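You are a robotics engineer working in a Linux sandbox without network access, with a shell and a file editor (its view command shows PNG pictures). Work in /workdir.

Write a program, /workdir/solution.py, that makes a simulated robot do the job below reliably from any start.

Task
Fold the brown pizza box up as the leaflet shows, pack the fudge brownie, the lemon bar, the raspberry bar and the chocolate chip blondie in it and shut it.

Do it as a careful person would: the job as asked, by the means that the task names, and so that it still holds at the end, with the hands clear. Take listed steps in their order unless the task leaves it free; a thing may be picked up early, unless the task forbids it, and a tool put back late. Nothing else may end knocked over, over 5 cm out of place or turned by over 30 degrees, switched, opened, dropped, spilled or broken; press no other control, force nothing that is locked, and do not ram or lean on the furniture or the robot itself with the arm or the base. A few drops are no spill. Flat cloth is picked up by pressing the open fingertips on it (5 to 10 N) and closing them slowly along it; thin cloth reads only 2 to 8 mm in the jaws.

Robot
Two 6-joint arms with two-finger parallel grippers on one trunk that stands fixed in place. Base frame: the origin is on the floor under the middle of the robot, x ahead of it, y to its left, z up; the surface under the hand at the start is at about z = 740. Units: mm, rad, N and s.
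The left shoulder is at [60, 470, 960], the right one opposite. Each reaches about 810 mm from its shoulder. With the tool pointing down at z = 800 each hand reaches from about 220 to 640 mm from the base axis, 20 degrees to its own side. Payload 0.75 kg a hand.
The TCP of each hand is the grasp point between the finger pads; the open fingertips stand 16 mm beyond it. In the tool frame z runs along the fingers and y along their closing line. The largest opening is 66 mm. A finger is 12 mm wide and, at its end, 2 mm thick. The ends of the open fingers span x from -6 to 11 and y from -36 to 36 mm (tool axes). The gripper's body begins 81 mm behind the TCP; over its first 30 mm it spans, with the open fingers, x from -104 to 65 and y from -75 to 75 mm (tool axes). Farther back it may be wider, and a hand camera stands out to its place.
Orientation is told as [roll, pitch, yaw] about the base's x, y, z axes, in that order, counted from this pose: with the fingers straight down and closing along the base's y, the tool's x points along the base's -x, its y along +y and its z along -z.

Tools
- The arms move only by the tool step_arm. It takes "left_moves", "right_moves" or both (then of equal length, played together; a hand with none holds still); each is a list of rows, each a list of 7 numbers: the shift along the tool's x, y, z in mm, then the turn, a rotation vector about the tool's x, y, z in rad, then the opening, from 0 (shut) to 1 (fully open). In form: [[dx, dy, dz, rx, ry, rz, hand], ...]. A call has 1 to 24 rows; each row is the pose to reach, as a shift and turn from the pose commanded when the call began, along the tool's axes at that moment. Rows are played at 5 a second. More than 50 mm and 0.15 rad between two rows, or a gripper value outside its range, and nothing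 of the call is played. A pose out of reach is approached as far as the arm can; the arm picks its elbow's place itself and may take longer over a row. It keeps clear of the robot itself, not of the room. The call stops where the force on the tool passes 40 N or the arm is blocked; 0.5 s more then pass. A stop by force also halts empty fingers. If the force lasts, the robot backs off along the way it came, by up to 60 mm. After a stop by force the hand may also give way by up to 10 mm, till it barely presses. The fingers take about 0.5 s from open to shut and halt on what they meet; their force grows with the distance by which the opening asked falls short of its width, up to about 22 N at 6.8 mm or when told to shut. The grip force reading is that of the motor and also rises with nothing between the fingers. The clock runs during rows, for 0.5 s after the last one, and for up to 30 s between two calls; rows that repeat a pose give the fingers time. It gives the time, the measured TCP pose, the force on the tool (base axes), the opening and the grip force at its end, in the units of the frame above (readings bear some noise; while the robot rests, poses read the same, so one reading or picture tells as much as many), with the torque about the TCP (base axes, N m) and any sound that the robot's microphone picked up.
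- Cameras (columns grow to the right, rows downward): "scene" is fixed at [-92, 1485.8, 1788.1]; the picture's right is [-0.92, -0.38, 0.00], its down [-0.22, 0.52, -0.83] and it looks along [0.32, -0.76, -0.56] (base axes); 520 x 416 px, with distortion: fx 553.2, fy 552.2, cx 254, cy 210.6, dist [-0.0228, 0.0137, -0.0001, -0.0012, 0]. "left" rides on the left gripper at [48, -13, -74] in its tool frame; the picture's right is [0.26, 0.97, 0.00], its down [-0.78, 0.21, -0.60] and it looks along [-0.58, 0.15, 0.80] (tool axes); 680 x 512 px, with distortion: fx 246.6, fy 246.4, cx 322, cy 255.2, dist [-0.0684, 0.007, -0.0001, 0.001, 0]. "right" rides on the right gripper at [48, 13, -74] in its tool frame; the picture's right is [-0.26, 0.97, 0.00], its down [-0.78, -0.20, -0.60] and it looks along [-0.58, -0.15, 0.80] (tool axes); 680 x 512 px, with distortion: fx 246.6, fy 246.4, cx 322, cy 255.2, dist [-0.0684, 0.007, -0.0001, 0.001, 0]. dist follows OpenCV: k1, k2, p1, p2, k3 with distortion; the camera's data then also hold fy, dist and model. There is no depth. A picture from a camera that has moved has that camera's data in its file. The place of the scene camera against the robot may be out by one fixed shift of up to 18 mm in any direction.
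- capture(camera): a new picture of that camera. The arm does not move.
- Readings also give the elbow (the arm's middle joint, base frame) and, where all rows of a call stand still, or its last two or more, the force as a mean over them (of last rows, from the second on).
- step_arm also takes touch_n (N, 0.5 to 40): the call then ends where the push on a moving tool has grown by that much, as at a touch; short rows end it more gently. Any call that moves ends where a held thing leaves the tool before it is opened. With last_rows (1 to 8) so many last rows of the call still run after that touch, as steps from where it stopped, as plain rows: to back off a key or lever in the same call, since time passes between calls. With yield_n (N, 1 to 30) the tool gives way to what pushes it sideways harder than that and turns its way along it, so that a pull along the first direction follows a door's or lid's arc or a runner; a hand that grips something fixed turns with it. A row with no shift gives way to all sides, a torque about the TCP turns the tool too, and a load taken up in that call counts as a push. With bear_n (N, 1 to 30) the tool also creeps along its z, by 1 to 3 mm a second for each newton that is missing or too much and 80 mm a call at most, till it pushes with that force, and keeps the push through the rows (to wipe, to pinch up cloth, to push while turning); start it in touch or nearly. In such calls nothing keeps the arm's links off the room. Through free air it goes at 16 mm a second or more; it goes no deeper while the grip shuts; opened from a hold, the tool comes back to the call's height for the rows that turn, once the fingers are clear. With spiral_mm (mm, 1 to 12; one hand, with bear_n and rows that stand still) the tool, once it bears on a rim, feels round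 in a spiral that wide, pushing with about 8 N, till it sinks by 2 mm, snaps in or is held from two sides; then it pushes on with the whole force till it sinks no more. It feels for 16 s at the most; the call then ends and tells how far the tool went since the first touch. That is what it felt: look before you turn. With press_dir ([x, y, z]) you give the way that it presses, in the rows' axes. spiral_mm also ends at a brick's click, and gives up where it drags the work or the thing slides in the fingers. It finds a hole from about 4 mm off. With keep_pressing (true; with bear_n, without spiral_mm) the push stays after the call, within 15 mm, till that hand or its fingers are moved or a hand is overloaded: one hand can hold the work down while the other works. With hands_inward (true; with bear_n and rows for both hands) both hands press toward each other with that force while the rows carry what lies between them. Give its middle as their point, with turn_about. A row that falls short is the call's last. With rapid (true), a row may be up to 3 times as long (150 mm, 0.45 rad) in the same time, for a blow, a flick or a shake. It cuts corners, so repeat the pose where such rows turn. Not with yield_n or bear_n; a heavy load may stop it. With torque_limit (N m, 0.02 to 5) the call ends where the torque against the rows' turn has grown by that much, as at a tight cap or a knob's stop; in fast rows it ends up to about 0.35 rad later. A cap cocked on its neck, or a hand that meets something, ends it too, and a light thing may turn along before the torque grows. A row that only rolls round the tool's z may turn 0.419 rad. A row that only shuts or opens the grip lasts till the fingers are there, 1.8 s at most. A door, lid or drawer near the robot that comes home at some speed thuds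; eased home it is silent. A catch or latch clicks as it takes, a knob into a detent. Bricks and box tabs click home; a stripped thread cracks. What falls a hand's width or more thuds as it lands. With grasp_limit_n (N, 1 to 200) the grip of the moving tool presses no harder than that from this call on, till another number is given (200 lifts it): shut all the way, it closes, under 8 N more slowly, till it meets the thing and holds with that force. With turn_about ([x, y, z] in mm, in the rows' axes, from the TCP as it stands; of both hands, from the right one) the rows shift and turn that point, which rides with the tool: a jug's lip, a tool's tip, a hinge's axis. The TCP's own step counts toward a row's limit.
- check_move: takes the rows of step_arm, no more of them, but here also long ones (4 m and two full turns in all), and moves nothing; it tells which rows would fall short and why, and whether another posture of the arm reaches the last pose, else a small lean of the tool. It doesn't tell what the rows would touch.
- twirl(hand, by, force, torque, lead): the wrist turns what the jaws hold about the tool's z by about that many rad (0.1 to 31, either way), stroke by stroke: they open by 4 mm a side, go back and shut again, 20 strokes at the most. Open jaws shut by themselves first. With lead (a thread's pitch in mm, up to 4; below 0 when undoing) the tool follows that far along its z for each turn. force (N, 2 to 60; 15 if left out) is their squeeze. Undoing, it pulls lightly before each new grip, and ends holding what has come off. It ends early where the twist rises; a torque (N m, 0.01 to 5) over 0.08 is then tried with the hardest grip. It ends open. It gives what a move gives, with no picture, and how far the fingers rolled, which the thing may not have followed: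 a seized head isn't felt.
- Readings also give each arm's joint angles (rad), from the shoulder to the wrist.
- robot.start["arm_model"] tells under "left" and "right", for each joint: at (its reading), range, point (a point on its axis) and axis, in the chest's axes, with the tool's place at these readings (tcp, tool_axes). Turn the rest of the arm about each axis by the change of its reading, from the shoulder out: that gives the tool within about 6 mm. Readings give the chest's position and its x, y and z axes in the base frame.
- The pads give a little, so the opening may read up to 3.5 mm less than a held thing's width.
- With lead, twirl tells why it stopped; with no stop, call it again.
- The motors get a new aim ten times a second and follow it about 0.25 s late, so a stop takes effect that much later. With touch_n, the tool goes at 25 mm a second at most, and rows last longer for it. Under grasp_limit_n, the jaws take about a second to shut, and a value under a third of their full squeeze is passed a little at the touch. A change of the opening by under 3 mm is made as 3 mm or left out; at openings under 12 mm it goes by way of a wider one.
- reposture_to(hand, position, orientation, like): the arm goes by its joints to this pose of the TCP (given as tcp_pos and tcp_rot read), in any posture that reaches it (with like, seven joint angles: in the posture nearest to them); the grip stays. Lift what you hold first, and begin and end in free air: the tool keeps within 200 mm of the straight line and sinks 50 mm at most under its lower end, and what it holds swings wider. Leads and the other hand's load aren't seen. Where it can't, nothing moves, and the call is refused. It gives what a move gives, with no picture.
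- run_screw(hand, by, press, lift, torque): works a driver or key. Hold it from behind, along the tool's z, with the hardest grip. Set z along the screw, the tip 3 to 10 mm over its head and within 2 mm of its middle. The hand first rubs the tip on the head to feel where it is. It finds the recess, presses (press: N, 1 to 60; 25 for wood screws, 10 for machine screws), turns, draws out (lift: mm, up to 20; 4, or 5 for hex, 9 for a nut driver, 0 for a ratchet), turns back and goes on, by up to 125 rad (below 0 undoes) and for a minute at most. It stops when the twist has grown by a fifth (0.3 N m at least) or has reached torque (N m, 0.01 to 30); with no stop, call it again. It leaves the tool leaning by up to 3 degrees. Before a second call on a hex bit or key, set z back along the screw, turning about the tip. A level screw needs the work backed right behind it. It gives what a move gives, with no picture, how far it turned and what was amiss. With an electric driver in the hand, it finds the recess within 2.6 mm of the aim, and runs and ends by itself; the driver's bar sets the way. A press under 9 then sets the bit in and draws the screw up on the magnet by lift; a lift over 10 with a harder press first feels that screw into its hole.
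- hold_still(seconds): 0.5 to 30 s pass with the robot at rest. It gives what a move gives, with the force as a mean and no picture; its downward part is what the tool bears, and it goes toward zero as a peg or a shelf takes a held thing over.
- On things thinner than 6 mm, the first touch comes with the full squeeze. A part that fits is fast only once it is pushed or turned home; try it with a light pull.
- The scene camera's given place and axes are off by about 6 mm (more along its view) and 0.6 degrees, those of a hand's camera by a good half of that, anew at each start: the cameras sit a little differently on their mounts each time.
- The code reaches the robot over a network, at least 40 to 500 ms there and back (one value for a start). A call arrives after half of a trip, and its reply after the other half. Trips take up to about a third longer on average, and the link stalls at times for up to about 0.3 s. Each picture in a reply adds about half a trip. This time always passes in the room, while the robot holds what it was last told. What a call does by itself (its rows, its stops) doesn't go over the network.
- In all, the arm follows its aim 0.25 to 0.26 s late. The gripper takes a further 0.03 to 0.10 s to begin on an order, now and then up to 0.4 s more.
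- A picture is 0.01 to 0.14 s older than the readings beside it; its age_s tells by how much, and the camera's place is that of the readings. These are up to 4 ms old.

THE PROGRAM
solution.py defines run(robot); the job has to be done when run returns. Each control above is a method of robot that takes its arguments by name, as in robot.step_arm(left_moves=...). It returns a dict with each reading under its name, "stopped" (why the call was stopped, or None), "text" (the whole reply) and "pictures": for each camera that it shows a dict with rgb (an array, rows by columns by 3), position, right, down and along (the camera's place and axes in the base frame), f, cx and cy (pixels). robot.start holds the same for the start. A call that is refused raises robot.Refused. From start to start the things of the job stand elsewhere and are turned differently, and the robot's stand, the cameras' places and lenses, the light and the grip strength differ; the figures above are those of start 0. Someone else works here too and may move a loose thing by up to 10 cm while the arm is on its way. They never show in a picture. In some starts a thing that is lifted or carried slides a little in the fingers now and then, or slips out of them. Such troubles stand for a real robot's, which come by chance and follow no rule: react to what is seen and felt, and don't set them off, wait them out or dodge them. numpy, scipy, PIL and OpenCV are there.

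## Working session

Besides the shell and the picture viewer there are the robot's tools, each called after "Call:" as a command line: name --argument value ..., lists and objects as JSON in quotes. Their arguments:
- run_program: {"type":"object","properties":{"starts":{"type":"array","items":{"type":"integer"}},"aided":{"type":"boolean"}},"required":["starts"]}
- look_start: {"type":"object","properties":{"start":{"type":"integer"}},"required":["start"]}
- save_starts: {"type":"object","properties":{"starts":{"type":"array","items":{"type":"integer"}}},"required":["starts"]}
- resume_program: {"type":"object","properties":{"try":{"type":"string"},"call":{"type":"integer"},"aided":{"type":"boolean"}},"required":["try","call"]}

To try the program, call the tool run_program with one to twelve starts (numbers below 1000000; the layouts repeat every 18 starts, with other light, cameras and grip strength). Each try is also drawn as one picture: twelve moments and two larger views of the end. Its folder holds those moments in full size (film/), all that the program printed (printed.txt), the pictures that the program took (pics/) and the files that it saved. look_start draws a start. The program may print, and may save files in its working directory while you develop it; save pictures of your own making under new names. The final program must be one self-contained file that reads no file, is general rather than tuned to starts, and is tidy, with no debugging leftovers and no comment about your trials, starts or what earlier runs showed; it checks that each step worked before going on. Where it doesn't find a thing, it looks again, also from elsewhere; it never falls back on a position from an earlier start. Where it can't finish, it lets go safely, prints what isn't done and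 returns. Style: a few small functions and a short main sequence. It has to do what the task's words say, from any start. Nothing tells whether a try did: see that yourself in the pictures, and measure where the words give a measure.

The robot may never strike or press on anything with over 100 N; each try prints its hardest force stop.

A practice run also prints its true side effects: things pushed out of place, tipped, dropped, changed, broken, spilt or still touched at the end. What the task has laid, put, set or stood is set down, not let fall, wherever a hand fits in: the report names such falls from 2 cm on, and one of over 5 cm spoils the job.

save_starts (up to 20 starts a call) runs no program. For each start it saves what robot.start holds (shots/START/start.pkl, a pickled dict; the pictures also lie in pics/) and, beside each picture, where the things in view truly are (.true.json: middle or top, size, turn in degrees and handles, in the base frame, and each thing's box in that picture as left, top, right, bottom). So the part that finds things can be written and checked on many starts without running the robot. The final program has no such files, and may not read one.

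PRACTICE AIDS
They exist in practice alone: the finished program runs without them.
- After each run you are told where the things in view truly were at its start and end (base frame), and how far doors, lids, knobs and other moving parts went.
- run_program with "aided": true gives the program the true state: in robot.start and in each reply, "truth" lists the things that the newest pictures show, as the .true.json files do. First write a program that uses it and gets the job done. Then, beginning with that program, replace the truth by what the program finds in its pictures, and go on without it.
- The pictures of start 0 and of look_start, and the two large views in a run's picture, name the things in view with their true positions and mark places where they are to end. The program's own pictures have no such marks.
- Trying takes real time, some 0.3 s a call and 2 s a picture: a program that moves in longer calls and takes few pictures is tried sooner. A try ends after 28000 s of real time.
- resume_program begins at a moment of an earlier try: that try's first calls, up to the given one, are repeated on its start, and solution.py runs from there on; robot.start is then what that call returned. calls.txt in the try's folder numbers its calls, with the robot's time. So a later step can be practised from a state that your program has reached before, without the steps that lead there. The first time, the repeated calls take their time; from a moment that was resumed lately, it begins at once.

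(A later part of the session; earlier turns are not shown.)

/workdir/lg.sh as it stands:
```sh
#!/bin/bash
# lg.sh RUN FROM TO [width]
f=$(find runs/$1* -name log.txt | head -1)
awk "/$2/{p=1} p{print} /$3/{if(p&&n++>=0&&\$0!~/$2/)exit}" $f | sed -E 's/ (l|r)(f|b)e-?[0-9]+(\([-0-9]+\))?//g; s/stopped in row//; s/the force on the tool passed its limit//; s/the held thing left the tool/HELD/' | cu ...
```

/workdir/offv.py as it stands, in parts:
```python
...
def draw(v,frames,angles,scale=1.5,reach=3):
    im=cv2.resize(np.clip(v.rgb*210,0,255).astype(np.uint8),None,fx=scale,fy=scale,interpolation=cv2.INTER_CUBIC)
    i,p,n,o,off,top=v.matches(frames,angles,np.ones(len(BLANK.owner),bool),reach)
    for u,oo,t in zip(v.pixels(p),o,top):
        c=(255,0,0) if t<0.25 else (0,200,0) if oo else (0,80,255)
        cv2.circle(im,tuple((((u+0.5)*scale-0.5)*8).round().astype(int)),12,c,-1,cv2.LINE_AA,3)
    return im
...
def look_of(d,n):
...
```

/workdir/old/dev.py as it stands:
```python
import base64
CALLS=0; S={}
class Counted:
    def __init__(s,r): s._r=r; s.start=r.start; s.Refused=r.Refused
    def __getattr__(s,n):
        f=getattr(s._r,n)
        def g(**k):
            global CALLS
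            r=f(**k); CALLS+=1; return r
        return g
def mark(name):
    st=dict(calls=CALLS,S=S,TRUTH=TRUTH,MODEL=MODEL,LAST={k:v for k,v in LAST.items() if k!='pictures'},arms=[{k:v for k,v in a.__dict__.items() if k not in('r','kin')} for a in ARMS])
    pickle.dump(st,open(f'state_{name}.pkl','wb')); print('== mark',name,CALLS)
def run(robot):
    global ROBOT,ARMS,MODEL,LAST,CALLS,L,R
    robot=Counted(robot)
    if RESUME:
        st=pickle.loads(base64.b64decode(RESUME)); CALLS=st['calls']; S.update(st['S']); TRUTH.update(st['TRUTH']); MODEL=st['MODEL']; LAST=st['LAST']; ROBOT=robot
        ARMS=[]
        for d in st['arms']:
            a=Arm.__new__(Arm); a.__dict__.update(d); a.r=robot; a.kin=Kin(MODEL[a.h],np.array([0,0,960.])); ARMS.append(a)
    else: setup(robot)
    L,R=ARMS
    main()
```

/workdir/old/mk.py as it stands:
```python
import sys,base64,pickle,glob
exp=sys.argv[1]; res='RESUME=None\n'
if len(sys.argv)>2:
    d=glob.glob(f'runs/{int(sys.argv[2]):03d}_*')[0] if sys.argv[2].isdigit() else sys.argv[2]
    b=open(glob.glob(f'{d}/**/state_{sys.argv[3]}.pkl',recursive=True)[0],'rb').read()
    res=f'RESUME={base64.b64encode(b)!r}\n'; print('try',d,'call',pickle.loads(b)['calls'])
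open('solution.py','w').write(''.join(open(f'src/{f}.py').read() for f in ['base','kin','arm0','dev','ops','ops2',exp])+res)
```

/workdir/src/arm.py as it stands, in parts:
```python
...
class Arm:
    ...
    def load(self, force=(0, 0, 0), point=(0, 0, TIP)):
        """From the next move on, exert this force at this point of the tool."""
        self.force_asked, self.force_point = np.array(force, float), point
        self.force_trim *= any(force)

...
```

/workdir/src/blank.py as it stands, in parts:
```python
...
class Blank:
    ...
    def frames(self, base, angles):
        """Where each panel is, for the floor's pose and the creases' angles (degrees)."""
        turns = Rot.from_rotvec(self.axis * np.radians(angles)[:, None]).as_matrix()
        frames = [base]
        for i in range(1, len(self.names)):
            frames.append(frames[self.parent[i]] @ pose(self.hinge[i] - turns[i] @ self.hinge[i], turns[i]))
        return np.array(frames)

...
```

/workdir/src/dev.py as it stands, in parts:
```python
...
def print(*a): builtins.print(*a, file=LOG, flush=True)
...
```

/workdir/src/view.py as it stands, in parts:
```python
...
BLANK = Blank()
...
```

```bash
cd /workdir; for s in 20 24; do echo "--- $s"; ./lg.sh 107_start$s "mark pack_bars" "XXX" 600; done
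```

```text
--- 20
== mark pack_bars 1189 2344s
1192 2353s  [454 148] 4 sh0.90 err [0.1 1.9] -0.1 to90(84) in90(95) ba43(34) li5(17) fl49(44)
== mark ready 1192 2353s
     l22[g57 F-2 li20,ba70,rbe88,lbe88] l28[g57 F3 li26,ba90,rbe90] l50[g57 F0 li45] l66[g57 F0 li60] f82[g0 F1 li57,rw87,fl78] f104[g0 F0 fl83] f102[g0 F1 li63,fl44] f99[g0 F-1 li69] l90[g57 F12 li80,fl8]
1222 2443s  [459 145] 4 sh0.80 err [-0.1  2.7] 0.4 to90(84) in90(95) ba85(52) li93(58) fl57(-3)
== mark close_box 1222 2443s
--- 24
== mark pack_bars 1240 2001s
1243 2009s  [474 168] -1 sh0.87 err [0.9 1.1] -0.4 to90(83) in90(96) ba38(35) li15 fl54
== mark ready 1243 2009s
     l22[g57 F-2 li20,lbe88,ba70,rbe88] l28[g57 F-0 li25,ba90,rbe90] l50[g57 F0 li44] l66[g57 F1 li60] f82[g0 F1 lw87,li56] f104[g0 F1 ] f102[g0 F0 li62] f99[g0 F2 li68] l90[g57 F17 li75,fl44]
1273 2089s  [479 164] -0 sh0.79 err [1.4 1.5] -0.9 to90(83) in90(96) ba93(51) li84(53) fl68(44)
== mark close_box 1273 2089s
```

```bash
cd /workdir; for s in 18 35; do echo "--- $s"; ./lg.sh 107_start$s "mark lock_front" "XXX" 230 | sed -E 's/err \[[^]]*\] *-?[0-9.]+//' | grep -n -E "fr[0-9]|Trouble|!|mark|pin|b60|grip" | head -24; done
```

```text
--- 18
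1:== mark lock_front 666 1262s
10:   ! 746 [' 6 (left hand): HELD; ']
20:   ! 813 [' 2 (left hand):  at 58 N ; ']
32:== mark fold_lid_flaps 959 1746s
38:     pin[g0 F18 ] lifted<2,6,1,3>[g3 F-9 le88,lbe80,li56,ba28,to73,in106]
40:     b60[g0 F-2 li49] b90[g0 F-0,li77] b90[g0 F-1,ba15] b80[g0 F1 li31] b32[g0 F2 li21,fl59]
43:     pin[g0 F17 ] lifted<2,3,0,3>[g3 F-8,li68,ba27]
45:     b60[g0 F-2 li50] b90[g0 F-1 li79,fl61] b90[g0 F-1] b80[g0 F1 li32] b32[g0 F2 li21,fl59]
48:     pin[g0 F19 ] lifted[g2 F-3 le87,lfe85,lbe85,li38,ba53,fr52,to42,in73]
49:1070 2016s LOST [474 169] -1 sh0.47>0.47>0.47  fr89(52) to90(42) in90(73) ba22 li0(28) fl63(58) le90(87) lw88 ri89 rw89
50:1072 2020s LOST [474 169] -1 sh0.53>0.53>0.53  fr89(52) to90(42) in90(73) ba22 li0(28) fl63(58) le90(87) lw88 ri89(85) rw89
51:1074 2024s LOST [474 169] -1 sh0.52>0.52>0.52  fr89(52) to90(42) in90(73) ba22 li0(28) fl63(58) le90(87) lw88 ri89(85) rw89
52:Trouble: the box is not where it can be seen.
53:1083 2042s LOST [474 169] -1 sh0.13>0.13>0.13  fr89(41) to90(39) in90(68) ba22(19) li0(24) fl63(58) le90(73) lw88 ri89(85) rw89
54:1086 2049s  [444 224] 33 sh0.10>0.72  fr89(41) to90(39) in90(68) ba28(19) li11(24) fl61(58) le74 lw88 ri87 rw91
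55:1089 2053s  [444 224] 34 sh0.70  fr89(41) to90(39) in90(68) ba24(19) li18(24) fl63(58) le73 lw89 ri86 rw87
56:     pin[g0 F18 ] b60[g0 F-1,li40,fl62] b90[g0 F-1,li61] b90[g0 F1,rw58,lw70] b80[g0 F1 le67,lfe80,lbe88,rw72,li52,lw74] b32[g0 F2 li28]
57:1113 2115s  [448 224] 34 sh0.65>0.65>0.65  fr89(42) to90(39) in90(69) ba28(22) li21(28) fl67(62) le73 lw87(74) ri76 rw82(72)
59:1116 2126s  [456 208] 33 sh0.61>0.61>0.61  fr89(42) to90(39) in90(69) ba27(22) li20(28) fl67(62) le75 lw87(74) ri76 rw85(72)
61:1127 2146s  [431 180] 12 sh0.76  fr89(42) to90(39) in90(69) ba28(24) li21(26) fl68(62) le91 lw75 ri75 rw74
63:1130 2150s  [431 181] 12 sh0.80  fr89(42) to90(39) in90(69) ba25 li26 fl66(62) le90 lw75 ri74 rw72
65:1141 2166s  [431 165] 11 sh0.83  fr89(42) to90(39) in90(69) ba24 li26 fl66(62) le90 lw75 ri74 rw69(72)
66:1144 2170s  [431 165] 11 sh0.85  fr89(42) to90(39) in90(69) ba24 li26 fl63 le92 lw73 ri75 rw69(72)
67:     pin[g0 F16 ] b60[g0 F-0 li34] b90[g0 F-1 li53] b90<5,0,-2,0>[g0 F1 le83,lfe79,rw49,li64,lw47,in67] b80[g0 F1 rw71,li52,lw70,in69] b32[g0 F2 li29]
--- 35
1:== mark lock_front 675 1138s
8:   ! 725 [' 2 (left hand):  at 48 N ; ']
30:== mark fold_lid_flaps 965 1568s
36:     pin[g0 F18 ] lifted[g3 F-4 le88,to72,in107,lw90,lbe85,li34,ba49]
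38:     b60[g0 F-2 li47] b90[g0 F-1,li75] b90[g0 F-0,ba15] b80[g0 F1 ] b32[g0 F2 li20,fl59]
41:     pin[g0 F18 ] lifted[g3 F-2,le86,fr54,to40,in74,lw90,lbe85,li38,ba52]
42:1038 1723s LOST [477 173] 1 sh0.34>0.34>0.34  fr89(53) to90(40) in90(74) ba22 li0(26) fl59 le88 lw86 rw87
43:1040 1726s LOST [477 173] 1 sh0.43>0.43>0.52  fr89(53) to90(40) in90(74) ba22 li0(26) fl59 le88 lw86 ri90(85) rw87
44:1042 1729s LOST [477 173] 1 sh0.49>0.49>0.49  fr89(53) to90(40) in90(74) ba22 li0(26) fl59 le88 lw86 ri90(85) rw87
45:Trouble: the box is not where it can be seen.
46:   ! 1046 ["right hand out of reach, : row 15 (row 15: the arm can't take that pose from this posture; short by 8.0 mm and 0.017 rad)"]
47:1051 1745s LOST [477 173] 1 sh0.10>0.51>0.51  fr89(42) to90(37) in90(68) ba22(18) li0(22) fl59 le88(73) lw86 ri90(84) rw87
48:1054 1750s  [442 236] 39 sh0.09>0.70  fr89(42) to90(37) in90(68) ba30(18) li5(22) fl60 le72 lw86 ri90(84) rw88
49:1057 1753s LOST [442 236] 39 sh0.50>0.50>0.50  fr89(42) to90(37) in90(68) ba30(18) li5(22) fl60 le72 lw86 ri90(84) rw88
50:Trouble: the box is not where it can be seen.
```

```bash
cd /workdir; for s in 33 23; do echo "--- $s"; ./lg.sh 107_start$s "mark raise_lid" "XXX" 520 | sed -E 's/err \[[^]]*\] *-?[0-9.]+//; s/ z75[0-9]//g' | grep -E "grip\[|!|Trouble|rough" | head -14; done; echo; ./lg.sh 107_start18 "mark raise_lid" "XXX" 520 | sed -E 's/err \[[^]]*\] *-?[0-9.]+//; s/ z75[0-9]//g' | tail -14
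```

```text
--- 33
     fud(425,-170,88 0.80/0.79 e0,-2,-0) lem(349,-164,88 0.88/0.79 e-1,-0,2) ras(417,-280,84 0.86/0.67 e-1,-2,-1) chi(342,-274,83 0.89/0.88 e-1,-1,0) lem(350,-163,87 0.90/0.85 e0,1,0) grip[g41 F1 ] carry[g41 F1 ] lem(280,-40,18 0.92/0.85 e-2,-0,-2) grip[g41 F4 ] carry[g41 F7 ]
     fud(425,-170,88 0.84/0.78 e0,-2,-0) lem(507,118,88 0.93/0.85 e-1,-0,-0) ras(417,-279,86 0.87/0.68 e-1,-1,0) chi(341,-272,83 0.86/0.88 e-2,1,0) fud(424,-168,90 0.86/0.83 e-1,-0,1) grip[g35 F1 ] carry[g35 F0 ] fud(280,-41,20 0.90/0.88 e-2,-0,0) grip[g37 F3 ] carry[g37 F6 ]
     fud(436,119,88 0.93/0.83 e-1,1,-0) lem(507,118,88 0.92/0.86 e-1,-0,-0) ras(416,-280,86 0.82/0.66 e-2,-2,1) chi(343,-273,83 0.89/0.86 e0,-0,0) chi(342,-272,83 0.90/0.90 e-1,1,0) grip[g41 F1 ] carry[g41 F1 ] chi(281,-41,20 0.90/0.87 e-1,-1,0) grip[g41 F1 ] carry[g41 F4 ]
rough fudge brownie 0.1 [ 182.  -382.   762.5]
     fud(437,118,88 0.91/0.86 e-0,-0,-0) lem(507,118,88 0.92/0.85 e-1,-0,-0) ras(417,-279,84 0.84/0.63 e-1,-1,-1) chi(508,195,88 0.86/0.91 e-0,-0,0) ras(417,-277,86 0.88/0.77 e-1,1,0) grip[g37 F1 ] carry[g37 F1 ] ras(279,-41,18 0.84/0.78 e-2,-0,-2) grip[g35 F2 ]
     fud(437,118,88 0.88/0.83 e-0,-0,-0) lem(507,118,88 0.91/0.84 e-1,-0,-0) ras(278,-36,18 0.76/0.62 e-2,3,0) chi(508,195,88 0.92/0.92 e-0,-0,0) ras(278,-38,18 0.79/0.72 e-2,1,0) grip[g34 F3 ]
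rough fudge brownie 0.47 [438.  120.  762.5]
     fud(436,119,88 0.94/0.85 e-1,1,-0) lem(507,118,88 0.92/0.85 e-1,-0,-0) ras(279,-37,18 0.75/0.63 e-1,-1,0) chi(508,194,88 0.84/0.89 e-0,-1,0) ras(277,-35,18 0.78/0.73 e-3,1,0) grip[g35 F4 ]
rough fudge brownie 0.2 [444.  118.  762.5]
     lem(507,118,88 0.91/0.84 e-1,-0,-0) ras(277,-30,18 0.76/0.63 e-1,2,-0) chi(508,195,88 0.93/0.92 e-0,-0,0) ras(276,-31,18 0.79/0.70 e-2,1,-0) grip[g34 F2 ]
     fud(437,118,88 0.88/0.86 e-0,-0,-0) lem(507,118,88 0.90/0.85 e-1,-0,-0) ras(274,-25,18 0.72/0.59 e-3,2,-0) chi(508,195,88 0.91/0.92 e-0,-0,0) ras(274,-27,18 0.76/0.69 e-3,-0,-0) grip[g34 F2 ]
     fud(436,118,88 0.91/0.82 e-1,-0,-0) lem(507,118,88 0.93/0.84 e-1,-0,-0) ras(273,-22,18 0.74/0.59 e-2,2,-0) chi(508,195,88 0.86/0.92 e-0,-0,0) ras(272,-22,18 0.76/0.69 e-3,2,-0) grip[g33 F5 ]
Trouble: rounds.
     fud(431,154,83 0.87/0.82 e-1,2,-1) lem(502,147,83 0.90/0.85 e-0,1,-1) ras(275,-17,18 0.62/0.47 e1,4,-0) chi(509,223,83 0.89/0.92 e-0,-0,0) ras(271,-18,18 0.75/0.68 e-3,3,-0) grip[g33 F1 ]
--- 23
     fud(590,-179,7 0.85/0.87 e-1,0,-1) lem(585,-105,6 0.83/0.86 e-1,-1,-0) ras(482,-188,4 0.84/0.70 e0,0,0) chi(476,-113,2 0.81/0.88 e0,0,-0) chi(478,-113,2 0.84/0.79 e2,0,-0) grip[g41 F3 ] carry[g41 F2 ] chi(278,-52,20 0.90/0.87 e-0,-2,0) grip[g41 F3 ] carry[g41 F4 ]
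     fud(591,-180,8 0.82/0.82 e0,-1,0) lem(585,-105,4 0.84/0.78 e-1,-1,-2) ras(482,-189,4 0.87/0.71 e0,-1,0) chi(481,96,104 0.86/0.90 e0,1,-0) lem(589,-104,6 0.84/0.73 e3,0,-0) grip[g41 F2 ]
   ! 1078 ["right hand out of reach, : row 2 (row 2: the arm would meet the robot's body; short by 9.0 mm and 0.0 rad)"]
   ! 1079 ["right hand out of reach, : row 2 (row 2: the arm would meet the robot's body; short by 5.0 mm and 0.0 rad)"]
     carry[g41 F1 ] lem(276,-50,18 0.91/0.84 e-1,-2,-2) lem(276,-51,18 0.91/0.85 e-1,-3,-2) grip[g41 F1 ] carry[g41 F2 ]
     fud(590,-180,7 0.89/0.89 e-1,-1,-1) lem(412,75,104 0.89/0.81 e1,2,-0) ras(481,-188,4 0.85/0.68 e-1,0,0) chi(481,97,104 0.79/0.88 e0,2,-1) ras(482,-188,3 0.90/0.79 e0,0,-1) grip[g37 F0 ] carry[g37 F0 ] ras(280,-50,18 0.84/0.77 e-0,-2,-2) grip[g34 F5 ]
     fud(590,-180,8 0.83/0.81 e-1,-1,0) lem(413,75,104 0.62/0.57 e2,2,-0) ras(281,-46,18 0.74/0.59 e1,1,-0) chi(481,97,104 0.84/0.90 e0,2,-0) ras(279,-48,18 0.76/0.70 e-1,-1,-0) grip[g33 F5 ]
     fud(590,-180,8 0.89/0.87 e-1,-1,0) lem(412,75,106 0.90/0.82 e1,2,0) ras(279,-43,18 0.69/0.54 e-1,2,-0) chi(481,96,104 0.85/0.90 e0,1,-0) ras(278,-44,18 0.75/0.68 e-2,1,-0) grip[g33 F5 ]
     fud(591,-179,8 0.86/0.88 e0,0,0) lem(412,75,104 0.89/0.81 e1,2,-0) ras(278,-37,18 0.70/0.58 e-0,4,-0) chi(481,96,104 0.80/0.89 e0,1,-1) ras(276,-39,18 0.73/0.67 e-2,2,-0) grip[g33 F3 ]
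     fud(590,-180,7 0.82/0.82 e-1,-1,-1) lem(413,75,107 0.76/0.72 e2,2,2) ras(277,-34,18 0.68/0.56 e-0,1,-0) chi(481,96,104 0.85/0.90 e0,1,-1) ras(275,-35,18 0.73/0.69 e-2,0,-0) grip[g33 F5 ]
Trouble: the left hand cannot reach [275. -30. 888.].
     fud(590,-179,7 0.86/0.87 e-1,0,-1) lem(394,155,100 0.93/0.83 e1,1,0) ras(278,-28,18 0.72/0.53 e2,4,-0) chi(464,170,98 0.74/0.89 e-0,1,-2) ras(274,-31,18 0.73/0.69 e-2,1,-0) grip[g33 F4 ]
     fud(590,-180,7 0.83/0.82 e-1,-1,-1) lem(394,155,100 0.92/0.84 e1,1,0) ras(279,-25,18 0.66/0.48 e5,4,-0) chi(464,170,98 0.89/0.90 e-0,1,-2) ras(273,-29,18 0.72/0.67 e-1,0,-0) grip[g32 F4 ]
     fud(590,-180,8 0.90/0.89 e-1,-1,0) lem(394,155,100 0.92/0.82 e1,1,0) ras(275,-21,18 0.64/0.51 e2,5,-0) chi(464,170,98 0.80/0.89 e-0,1,-2) ras(271,-24,18 0.73/0.66 e-2,2,-0) grip[g32 F2 ]

   spot [284. -48. 742.] 20 -0.2
     fud(590,-288,164 0.87/0.81 e1,-1,0) lem(615,-216,162 0.90/0.86 e1,2,-0) ras(487,-252,162 0.80/0.58 e1,-2,2) chi(512,-180,158 0.80/0.87 e2,1,0) chi(514,-180,157 0.85/0.94 e4,1,-1) grip[g41 F3 ] carry[g41 F1 ] chi(279,-49,20 0.89/0.89 e0,-1,0) grip[g41 F3 ] carry<6,9,1,0>[g41 F3 le85,lfe82,ri80,fr48,to41,in74,rfe94]
1225 2331s  [449 139] 10 sh0.57>0.57>0.57  fr89(48) to90(41) in90(74) ba30(25) li22(29) ri74(80)
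   R grip raspberry bar 0.1 341.5 20
   spot [284. -48. 742.] 20 -0.2
     fud(590,-287,164 0.87/0.78 e1,0,0) lem(615,-217,162 0.87/0.83 e1,1,-0) ras(487,-252,162 0.74/0.54 e1,-2,2) chi(480,129,98 0.91/0.81 e1,1,-0) ras(486,-250,160 0.90/0.79 e0,0,0) grip[g35 F2 ]
1247 2371s  [450 140] 10 sh0.62>0.62>0.62  fr89(48) to90(41) in90(74) ba30(25) li22(27) ri74(80)
   R grip raspberry bar 0.1 341.5 20
   spot [284. -48. 742.] 20 -0.2
     fud(590,-287,163 0.87/0.84 e1,0,-1) lem(615,-217,162 0.91/0.86 e1,1,-0) ras(487,-252,162 0.69/0.50 e0,-3,2) chi(479,130,98 0.88/0.83 e-0,2,-0) ras(487,-249,158 0.81/0.69 e0,0,-2) grip[g34 F3 ]
1272 2416s LOST [450 140] 10 sh0.49>0.49>0.49  fr89(48) to90(41) in90(74) ba30(25) li22(27) ri74(80)
1275 2419s LOST [450 140] 10 sh0.32>0.32>0.32  fr89(48) to90(41) in90(74) ba30(25) li22(27) ri74(80)
1278 2423s LOST [450 140] 10 sh0.55>0.55>0.55  fr89(48) to90(41) in90(74) ba30(25) li22(27) ri74(80)
Trouble: the box is not where it can be seen.
```

```bash
cd /workdir; for s in 18 35 20 24 33 23; do f=$(find runs/107_start$s -name log.txt); echo "--- $s"; grep -A1 " in\[\| in<" $f | grep -v "^--" | sed -E 's/err \[[^]]*\] *-?[0-9.]+//; s/e85[^ ]*\[[^]]*\]//; s/e120.*//' | paste - - | tail -2 | cut -c1-220;  grep -B1 "lifted" $f | head -2 | sed -E 's/err \[[^]]*\] *-?[0-9.]+//' | cut -c1-200; done; grep -h " in\[" runs/098_start{2,3,12}/printed.txt | cut -c1-60 | tr -d '\n'; python - <<'E'
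import json,glob
for s in (0,9):
  for t in json.load(open(glob.glob(f'/workdir/shots/{s}/pics/*scene*.true.json')[0])):
    if any(k in t['name'] for k in ('bar','brownie','blondie')): print(t['name'],t.get('size'))
E
```

```text
--- 18
      e46[g14 F24 le70,lbe129] in<-2,-3,1,0>[g6 F12 le74,lbe134] e85<-4,-5,0,0>[g46 F15 lbe77] 	379 729s  [409 153] 10 sh0.87  le75 lfe78 lbe77 ri86 rfe77 rbe-9
      e46[g14 F19 rbe126,ri69] in<4,-3,2,0>[g6 F15 rbe139] e85<4,-2,0,0>[g46 F14 rbe82] 	402 797s  [414 152] 11 sh0.91  le75 lfe77 lbe77 ri69 rfe77 rbe84
976 1774s  [470 167] -1 sh0.86  to90(84) in90(96) fl63 le92 lbe77 lw87(89) ri92 rbe81 rw89
     pin[g0 F18 ] lifted<2,6,1,3>[g3 F-9 le88,lbe80,li56,ba28,to73,in106]
--- 35
      e46[g13 F11 le70,lbe131] in<-4,-4,0,0>[g5 F12 le74,lbe134] e85<-3,-5,0,0>[g46 F10 lbe77] 	382 645s  [485 274] 15 sh0.78  le74 lfe79 lbe77 ri69 rfe76 rbe-3
      e46[g14 F19 rbe128,ri70] in<4,-2,1,0>[g11 F21 rbe132] e85[g46 F14 rbe83] 	405 708s  [487 276] 15 sh0.82  le73 lfe76(78) lbe78 ri71 rfe76 rbe84
982 1591s  [474 171] 1 sh0.90  to90(79) in90(100) fl60 le92 lbe76 lw84(88) rbe82 rw86
     pin[g0 F18 ] lifted[g3 F-4 le88,to72,in107,lw90,lbe85,li34,ba49]
--- 20
      e46[g13 F18 le69,lbe134] in<-1,-3,-1,0>[g6 F15 lbe143] e85<-1,-6,0,0>[g46 F15 le73,lbe85] 	352 729s  [425 153] 22 sh0.89  le73 lfe80 lbe85 ri92 rfe78 rbe-22
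      e46[g14 F18 rbe127,ri70] in<3,-1,1,0>[g5 F16 rbe140] e85<6,-4,0,0>[g46 F14 rbe83,ri74] 	375 801s  [430 150] 23 sh0.92  le72 lfe76 lbe86 ri74 rfe78 rbe82
974 1890s  [453 148] 4 sh0.90  to90(84) in90(95) fl43 le91 lbe82 lw86(89) ri92 rbe82 rw85
     pin[g0 F17 ] lifted[g2 F2 li9,ba66,lw91,lbe88]
--- 24
     in[g5 F2 lbe143]  	393 644s  [400 155] -0 sh0.92  le73 lfe89 lbe82 ri89 rfe77 rbe-13
      e46[g14 F18 rbe128,ri69] in<3,-3,1,0>[g6 F16 rbe139] e85<3,-3,0,0>[g46 F13 rbe83,ri72] 	416 707s  [404 154] 1 sh0.94  le73 lfe86 lbe81 ri73 rfe80 rbe82
1025 1624s  [472 168] -1 sh0.87  to90(83) in90(96) fl53 le93 lbe81 lw82(85) ri93 rbe82 rw89
     pin[g0 F18 ] lifted[g2 F3 le89,lw91,li10,lbe88,ba64]
--- 33
      e46[g14 F20 le71,lbe128] in[g5 F14 lbe141] e85<-1,-5,0,0>[g46 F15 lbe84] 	394 736s  [419 159] 20 sh0.87  le73 lfe87 lbe84 ri76 rfe80 rbe-21
      e46[g14 F17 ri70,rbe125] in[g5 F18 rbe135] e85<5,-4,-1,0>[g46 F14 ri73,rbe80] 	431 829s  [408 157] 16 sh0.92  le90 lfe84 lbe85 ri73 rfe80 rbe80
1075 1891s  [471 155] -1 sh0.88  to90(79) in90(100) fl60 le92 lbe82 lw79(82) ri93 rbe79 rw83
     pin[g0 F17 ] lifted[g2 F2 ba64,lbe88,to77,in102,li11,lw91]
--- 23
      e46[g13 F24 le71,lbe130] in[g6 F15 lbe140] e85<-1,-5,0,0>[g46 F17 le74,lbe82] 	336 604s  [480 257] 26 sh0.87  le74 lfe81 lbe83 ri75 rfe79 rbe-18
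      e46[g14 F18 ri69,rbe125] in<5,-2,3,0>[g6 F16 rbe137] e85<5,-2,0,0>[g46 F14 ri72,rbe81] 	373 690s  [470 249] 23 sh0.91  le92 lfe78 lbe83 ri73 rfe80 rbe81
983 1654s  [432 120] 15 sh0.84  to90(84) in90(95) fl56(59) le93 lbe85(82) lw86 ri92 rbe81 rw86
     pin[g0 F18 ] lifted[g2 F2 le90,li10,ba64,lw90,lbe88]
     in[g6 F12 lfe145,le70,lbe-12]     in[g7 F17 rfe130,ri72,rbe-14]     in[g4 F0 lbe136]     in[g5 F11 ri71,rbe138]     in[g5 F1 lfe134,le74,lbe-18]     in[g6 F16 le77,lbe-20,rbe-14,ri72,rfe132]     in[g5 F2 le75,lbe137]     in[g4 F9 rbe138,ri71]     in[g2 F5 le74,lfe140,lbe-18]     in[g5 F16 rbe-13,ri71,rfe131]     in[g4 F12 le73,lbe143]     in[g5 F12 rbe140,ri71]Traceback (most recent call last):
  File "<stdin>", line 4, in <module>
  File "<stdin>", line 4, in <genexpr>
TypeError: string indices must be integers, not 'str'
```

```bash
cd /workdir; cat > t28.py <<'E'
from offv import *
ims=[]
for d,n in (('runs/107_start24',1273),('runs/107_start20',1192)):
    V,b,after,true,base=look_of(d,n)
    for v in V: ims.append(draw(v,BLANK.frames(after[0],after[1]),after[1],1))
o=np.vstack([np.hstack(ims[:2]),np.hstack(ims[2:4])])
Image.fromarray(o).save('v/a.png')
E
python t28.py; python - <<'E'
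import json,glob
j=json.load(open(glob.glob('/workdir/shots/0/pics/*scene*.true.json')[0]))
for t in (j if isinstance(j,list) else sum([v for v in j.values() if isinstance(v,list)],[])):
    if isinstance(t,dict) and any(k in t['name'] for k in ('bar','brownie','blondie')): print(t['name'],t.get('size'))
E
for s in 20 24; do ./lg.sh 107_start$s "mark raise_lid" "mark pack" 900 | grep -oE "[a-z]{3}\([^)]*\) grip\[g[0-9]+" | sed -E 's/\(.*\)//' | tr '\n' ' '; echo; done
```

```text
fudge brownie [42.0, 64.0, 20.0]
lemon bar [42.0, 64.0, 20.0]
raspberry bar [42.0, 64.0, 20.0]
chocolate chip blondie [42.0, 64.0, 20.0]
chi grip[g40 chi grip[g41 lem grip[g41 lem grip[g41 ras grip[g40 ras grip[g39 fud grip[g36 fud grip[g36 
chi grip[g41 chi grip[g41 ras grip[g39 ras grip[g38 lem grip[g41 lem grip[g41 fud grip[g38 fud grip[g37 
```

View /workdir/v/a.png

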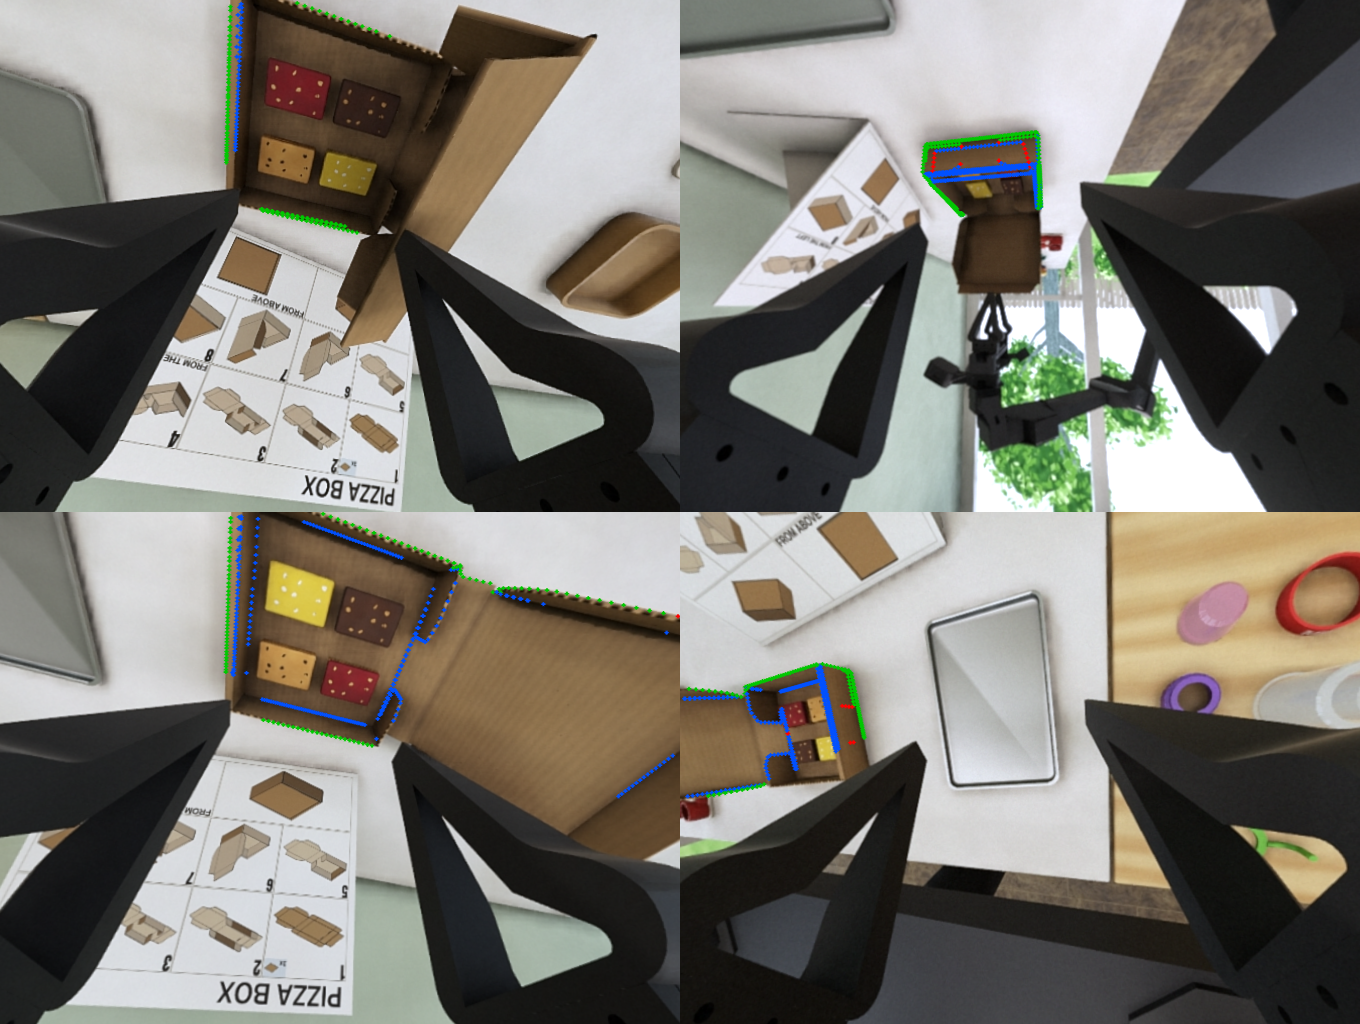

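```bash
cd /workdir; ls; wc -l src/*.py; cat mk.py; cat lg.sh
```

```text
dry.py
last.py
lg.sh
mk.py
offv.py
old
pics
runs
shots
solution.py
src
start0
t19.py
t20.py
t21.py
t22.py
t23.py
t24.py
t25.py
t26.py
t27.py
t28.py
t29.py
tools.py
top.py
v
  230 src/arm.py
  188 src/bars.py
   91 src/blank.py
  121 src/box.py
   68 src/dev.py
    4 src/e1.py
    8 src/e2.py
  107 src/front.py
   90 src/geo.py
  303 src/hands.py
    6 src/head.py
   49 src/job.py
  164 src/lid.py
   72 src/room.py
   61 src/survey.py
   97 src/view.py
 1659 total
import sys,base64,pickle,glob,os
PARTS=['geo','blank','view','arm','box','survey','room','hands','front','lid','bars','job']
src=''.join(open(f'src/{f}.py').read() for f in PARTS if os.path.exists(f'src/{f}.py'))
if sys.argv[1]=='final':
    open('solution.py','w').write(open('src/head.py').read()+''.join(l for l in src.splitlines(True) if not l.rstrip().endswith('#D')).rstrip()+'\n'); sys.exit()
res='RESUME=None\n'
if len(sys.argv)>2:
    d=glob.glob(f'runs/{int(sys.argv[2]):03d}_*')[0] if sys.argv[2].isdigit() else glob.glob('runs/'+sys.argv[2]+'*')[0]
    b=open(glob.glob(f'{d}/**/state_{sys.argv[3]}.pkl',recursive=True)[0],'rb').read()
    res=f'RESUME={base64.b64encode(b)!r}\n'; print('try',d,'call',pickle.loads(b)['calls'])
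open('solution.py','w').write(src+open('src/dev.py').read()+open(f'src/{sys.argv[1]}.py').read()+res)
#!/bin/bash
# lg.sh RUN FROM TO [width]
f=$(find runs/$1* -name log.txt | head -1)
awk "/$2/{p=1} p{print} /$3/{if(p&&n++>=0&&\$0!~/$2/)exit}" $f | sed -E 's/ (l|r)(f|b)e-?[0-9]+(\([-0-9]+\))?//g; s/stopped in row//; s/the force on the tool passed its limit//; s/the held thing left the tool/HELD/' | cut -c1-${4:-420}
```

```bash
cd /workdir; cat src/lid.py
```

```text
# ---------------------------------------------------------------- the back wall and the lid
PIN = leaning(70, 60)
PINNED = np.array([-91.4, -35, 54.5])


def lid_point(back, lid, along, flap=0, on_flap=0):
    """A point just off the outside of the lid, or of its flap, for these crease angles."""
    last = back + lid + flap
    return np.r_[0, along_chain(96.7, [(53, back), (along, back + lid), (on_flap, last), (1.5, last - 90)])]


def pitched(tilt):
    """Tool axes with the fingers one above the other, leaning toward the lid, or the front for a tilt below 0."""
    return axes([0, sin(tilt), -cos(tilt)], Y)


def lid_needs(left, right):
    return [(right, PINNED, PIN[:, 2]), (right, (0, -101, 42), pitched(54)[:, 2]), (right, (0, -80, 90), pitched(62)[:, 2]),
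            (left, (-30, 240, 20), -Z), (left, (40, -40, 10), -Z)]


def pin_wall(right, box):
    """Hold the box down by the top of its left wall, with the side of the shut fingers."""
    def over(height):
        return box.base @ at(PINNED + height * Z, PIN, (15, 0, 0))

    right.go(right.T, 0)
    right.travel(over(70) @ pose(-40 * Z))
    right.go(over(8), step=14)
    right.go(over(0), step=3)
    for weight in (8, 15, 18):
        right.press([(over(-1), 0)] * 3, -weight * Z, (15, 0, 0))
    trace(right, 'pin')  #D


def lift_by_wing(left, box):
    """Lift the lid by its left wing, which breaks the back crease."""
    def holding(back, height=0):
        point = along_chain(96.7, [(143, back), (29, back + 90)])
        return box.base @ at([-85.6, *point] + height * Z, turn(X, back / 2) @ axes(-Z, X), (0, 0, 8))

    left.go(left.T, 40)
    left.travel(holding(0, 80))
    left.go(holding(0), step=12)
    left.go(holding(0), 0, rest=6, grasp_limit_n=8)
    left.follow([(holding(back), 0) for back in steps(0, 72, 18)])
    trace(left, 'lifted')  #D
    left.robot.hold_still(seconds=10)
    left.follow([(holding(back), 0) for back in steps(72, 36, 9)])
    left.go(left.T, 26, rest=2)
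    left.go(left.T @ pose(-80 * Z), step=14)
    box.expect('back', 22, 12)
    box.expect('lid', 0, 3)


def push_lid(left, box):
    """Push the lid's far edge over till the back wall stands and the lid's crease gives."""
    def behind(back, lid):
        edge = lid_point(back, lid, 183)
        return box.base @ at(edge + (0, max(9, 2.5 - 22 * cos(back + lid) / sin(back + lid)), -22), pitched(0))

    def sweep(*keys):
        for start, end in zip(keys, keys[1:]):
            left.follow([(behind(*key), 0) for key in steps(start, end, 14)])
            trace(left, f'b{end[0]}')  #D

    first = box['back'], box['lid']
    ready = pose(45 * box.base[:3, 1]) @ behind(*first)
    left.rise(TABLE + 300 - left.T[2, 3], 0, 40)
    left.travel(pose((TABLE + 300 - ready[2, 3]) * Z) @ ready)
    left.go(ready)
    sweep(first, (60, 4), (90, 10), (90, 38))
    left.robot.hold_still(seconds=10)
    sweep((90, 38), (80, 15), (32, 10))
    left.rise(150)
    box.expect('back', 42, 10)
    box.expect('lid', 17, 8)


def raise_lid(left, right, box):
    """Fold the back wall and the lid up as far as they stay by themselves."""
    for _ in range(3):
        make_room(left, box, lid_needs(left, right))
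        look(left, box, [-40, 120, 0], -X, 150)
        pin_wall(right, box)
        if box['back'] < 15:
            lift_by_wing(left, box)
            look(left, box, [0, 130, 0], -X, 230)
        if box['back'] > 15:
            push_lid(left, box)
        let_up(right)
        watch(right, box)
        look(left, box, [0, 0, 0], -Y, 240)
        if box['back'] > 29:
            return
    raise Trouble('the back wall does not stay up')


def shut_lid(left, right, box):
    """Tip the lid over with the left hand astride its crease, while the right one stops the box and tucks the flap."""
    def astride(back, lid, tilt):
        return box.base @ at(lid_point(back, lid, 50), pitched(-tilt), (0, -30.5, TIP))

    def poke(point, tilt=62):
        return box.base @ at(point, pitched(tilt), (2, 0, TIP))

    def tip_over(*keys):
        for start, end in zip(keys, keys[1:]):
            left.follow([(astride(*key), 57) for key in steps(start, end, 8)])
            trace(left, f'l{end[1]}')  #D

    first = box['back'], box['lid'], np.interp(box['back'] + box['lid'], (60, 140, 156), (58, 44, 36))
    right.go(right.T, 0)
    right.travel(poke([0, -150, 100], 54))
    right.go(poke([0, -103, 42], 54), step=10)
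    away = box.base[:3, 1]
    left.rise(TABLE + 320 - left.T[2, 3], 57, 40)
    left.travel(box.base @ at([0, 330, 320], pitched(-first[2])))
    left.go(pose(100 * away + 70 * Z) @ astride(*first), step=30)
    left.go(pose(15 * away) @ astride(*first), step=14)
    tip_over(first, *[key for key in ((70, 22, 52), (90, 28, 50), (90, 50, 44)) if key[1] > first[1]], (90, 66, 36))
    flap = lid_point(90, 66, 182, box['flap'], 23)
    right.go(poke([0, -140, 60], 60), step=14)
    right.go(poke(flap + (0, -45, 12)), step=14)
    right.go(poke(flap + (0, -5, 6)), step=10)
    keys = [(66, box['flap'], 36), (66, 82, 36), (66, 104, 36), (73, 102, 31), (80, 99, 27)]
    for start, end in zip(keys, keys[1:]):
        play({right: [(poke(lid_point(90, lid, 182, flap, 23) - Y), 0) for lid, flap, _ in steps(start, end, 5)],
              left: [(astride(90, lid, tilt), 57) for lid, _, tilt in steps(start, end, 5)]})
        trace(right, f'f{end[1]}')  #D
    right.go(poke([0, -112, 70]), step=5)
    tip_over((90, 80, 27), (90, 90, 22))
    left.robot.hold_still(seconds=20)
    right.go(poke([0, -170, 120]))
    left.go(left.T @ pose(-50 * Z), 66, step=6)
    left.rise(190)
    watch(right, box)


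def close_box(left, right, box):
    """Shut the lid, and see that it stays shut with its flap inside."""
    for _ in range(3):
        make_room(left, box, lid_needs(left, right)[1:])
        for name in ('back', 'lid', 'flap'):
            box.expect(name, spread=4)
        look(left, box, [0, 0, 0], -Y, 240)
        mark('ready')  #D
        shut_lid(left, right, box)
        left.robot.hold_still(seconds=10)
        for name, angle, spread in (('back', 87, 5), ('lid', 85, 20), ('flap', 80, 15)):
            box.expect(name, angle, spread)
        look(left, box, [0, 0, 0], -Y, 240)
        if box['back'] + box['lid'] > 173:
            return
    raise Trouble('the lid does not stay shut')


def fold_lid_flaps(left, right, box):
    """Crease the lid's wings and flap while it still lies flat; the flap less, so that it will wedge the lid shut."""
    for side in ('right', 'left'):
        crease(left, box, side + ' wing', 45, 85, 152)
    crease(left, box, 'flap', 46, 45, 112)
```

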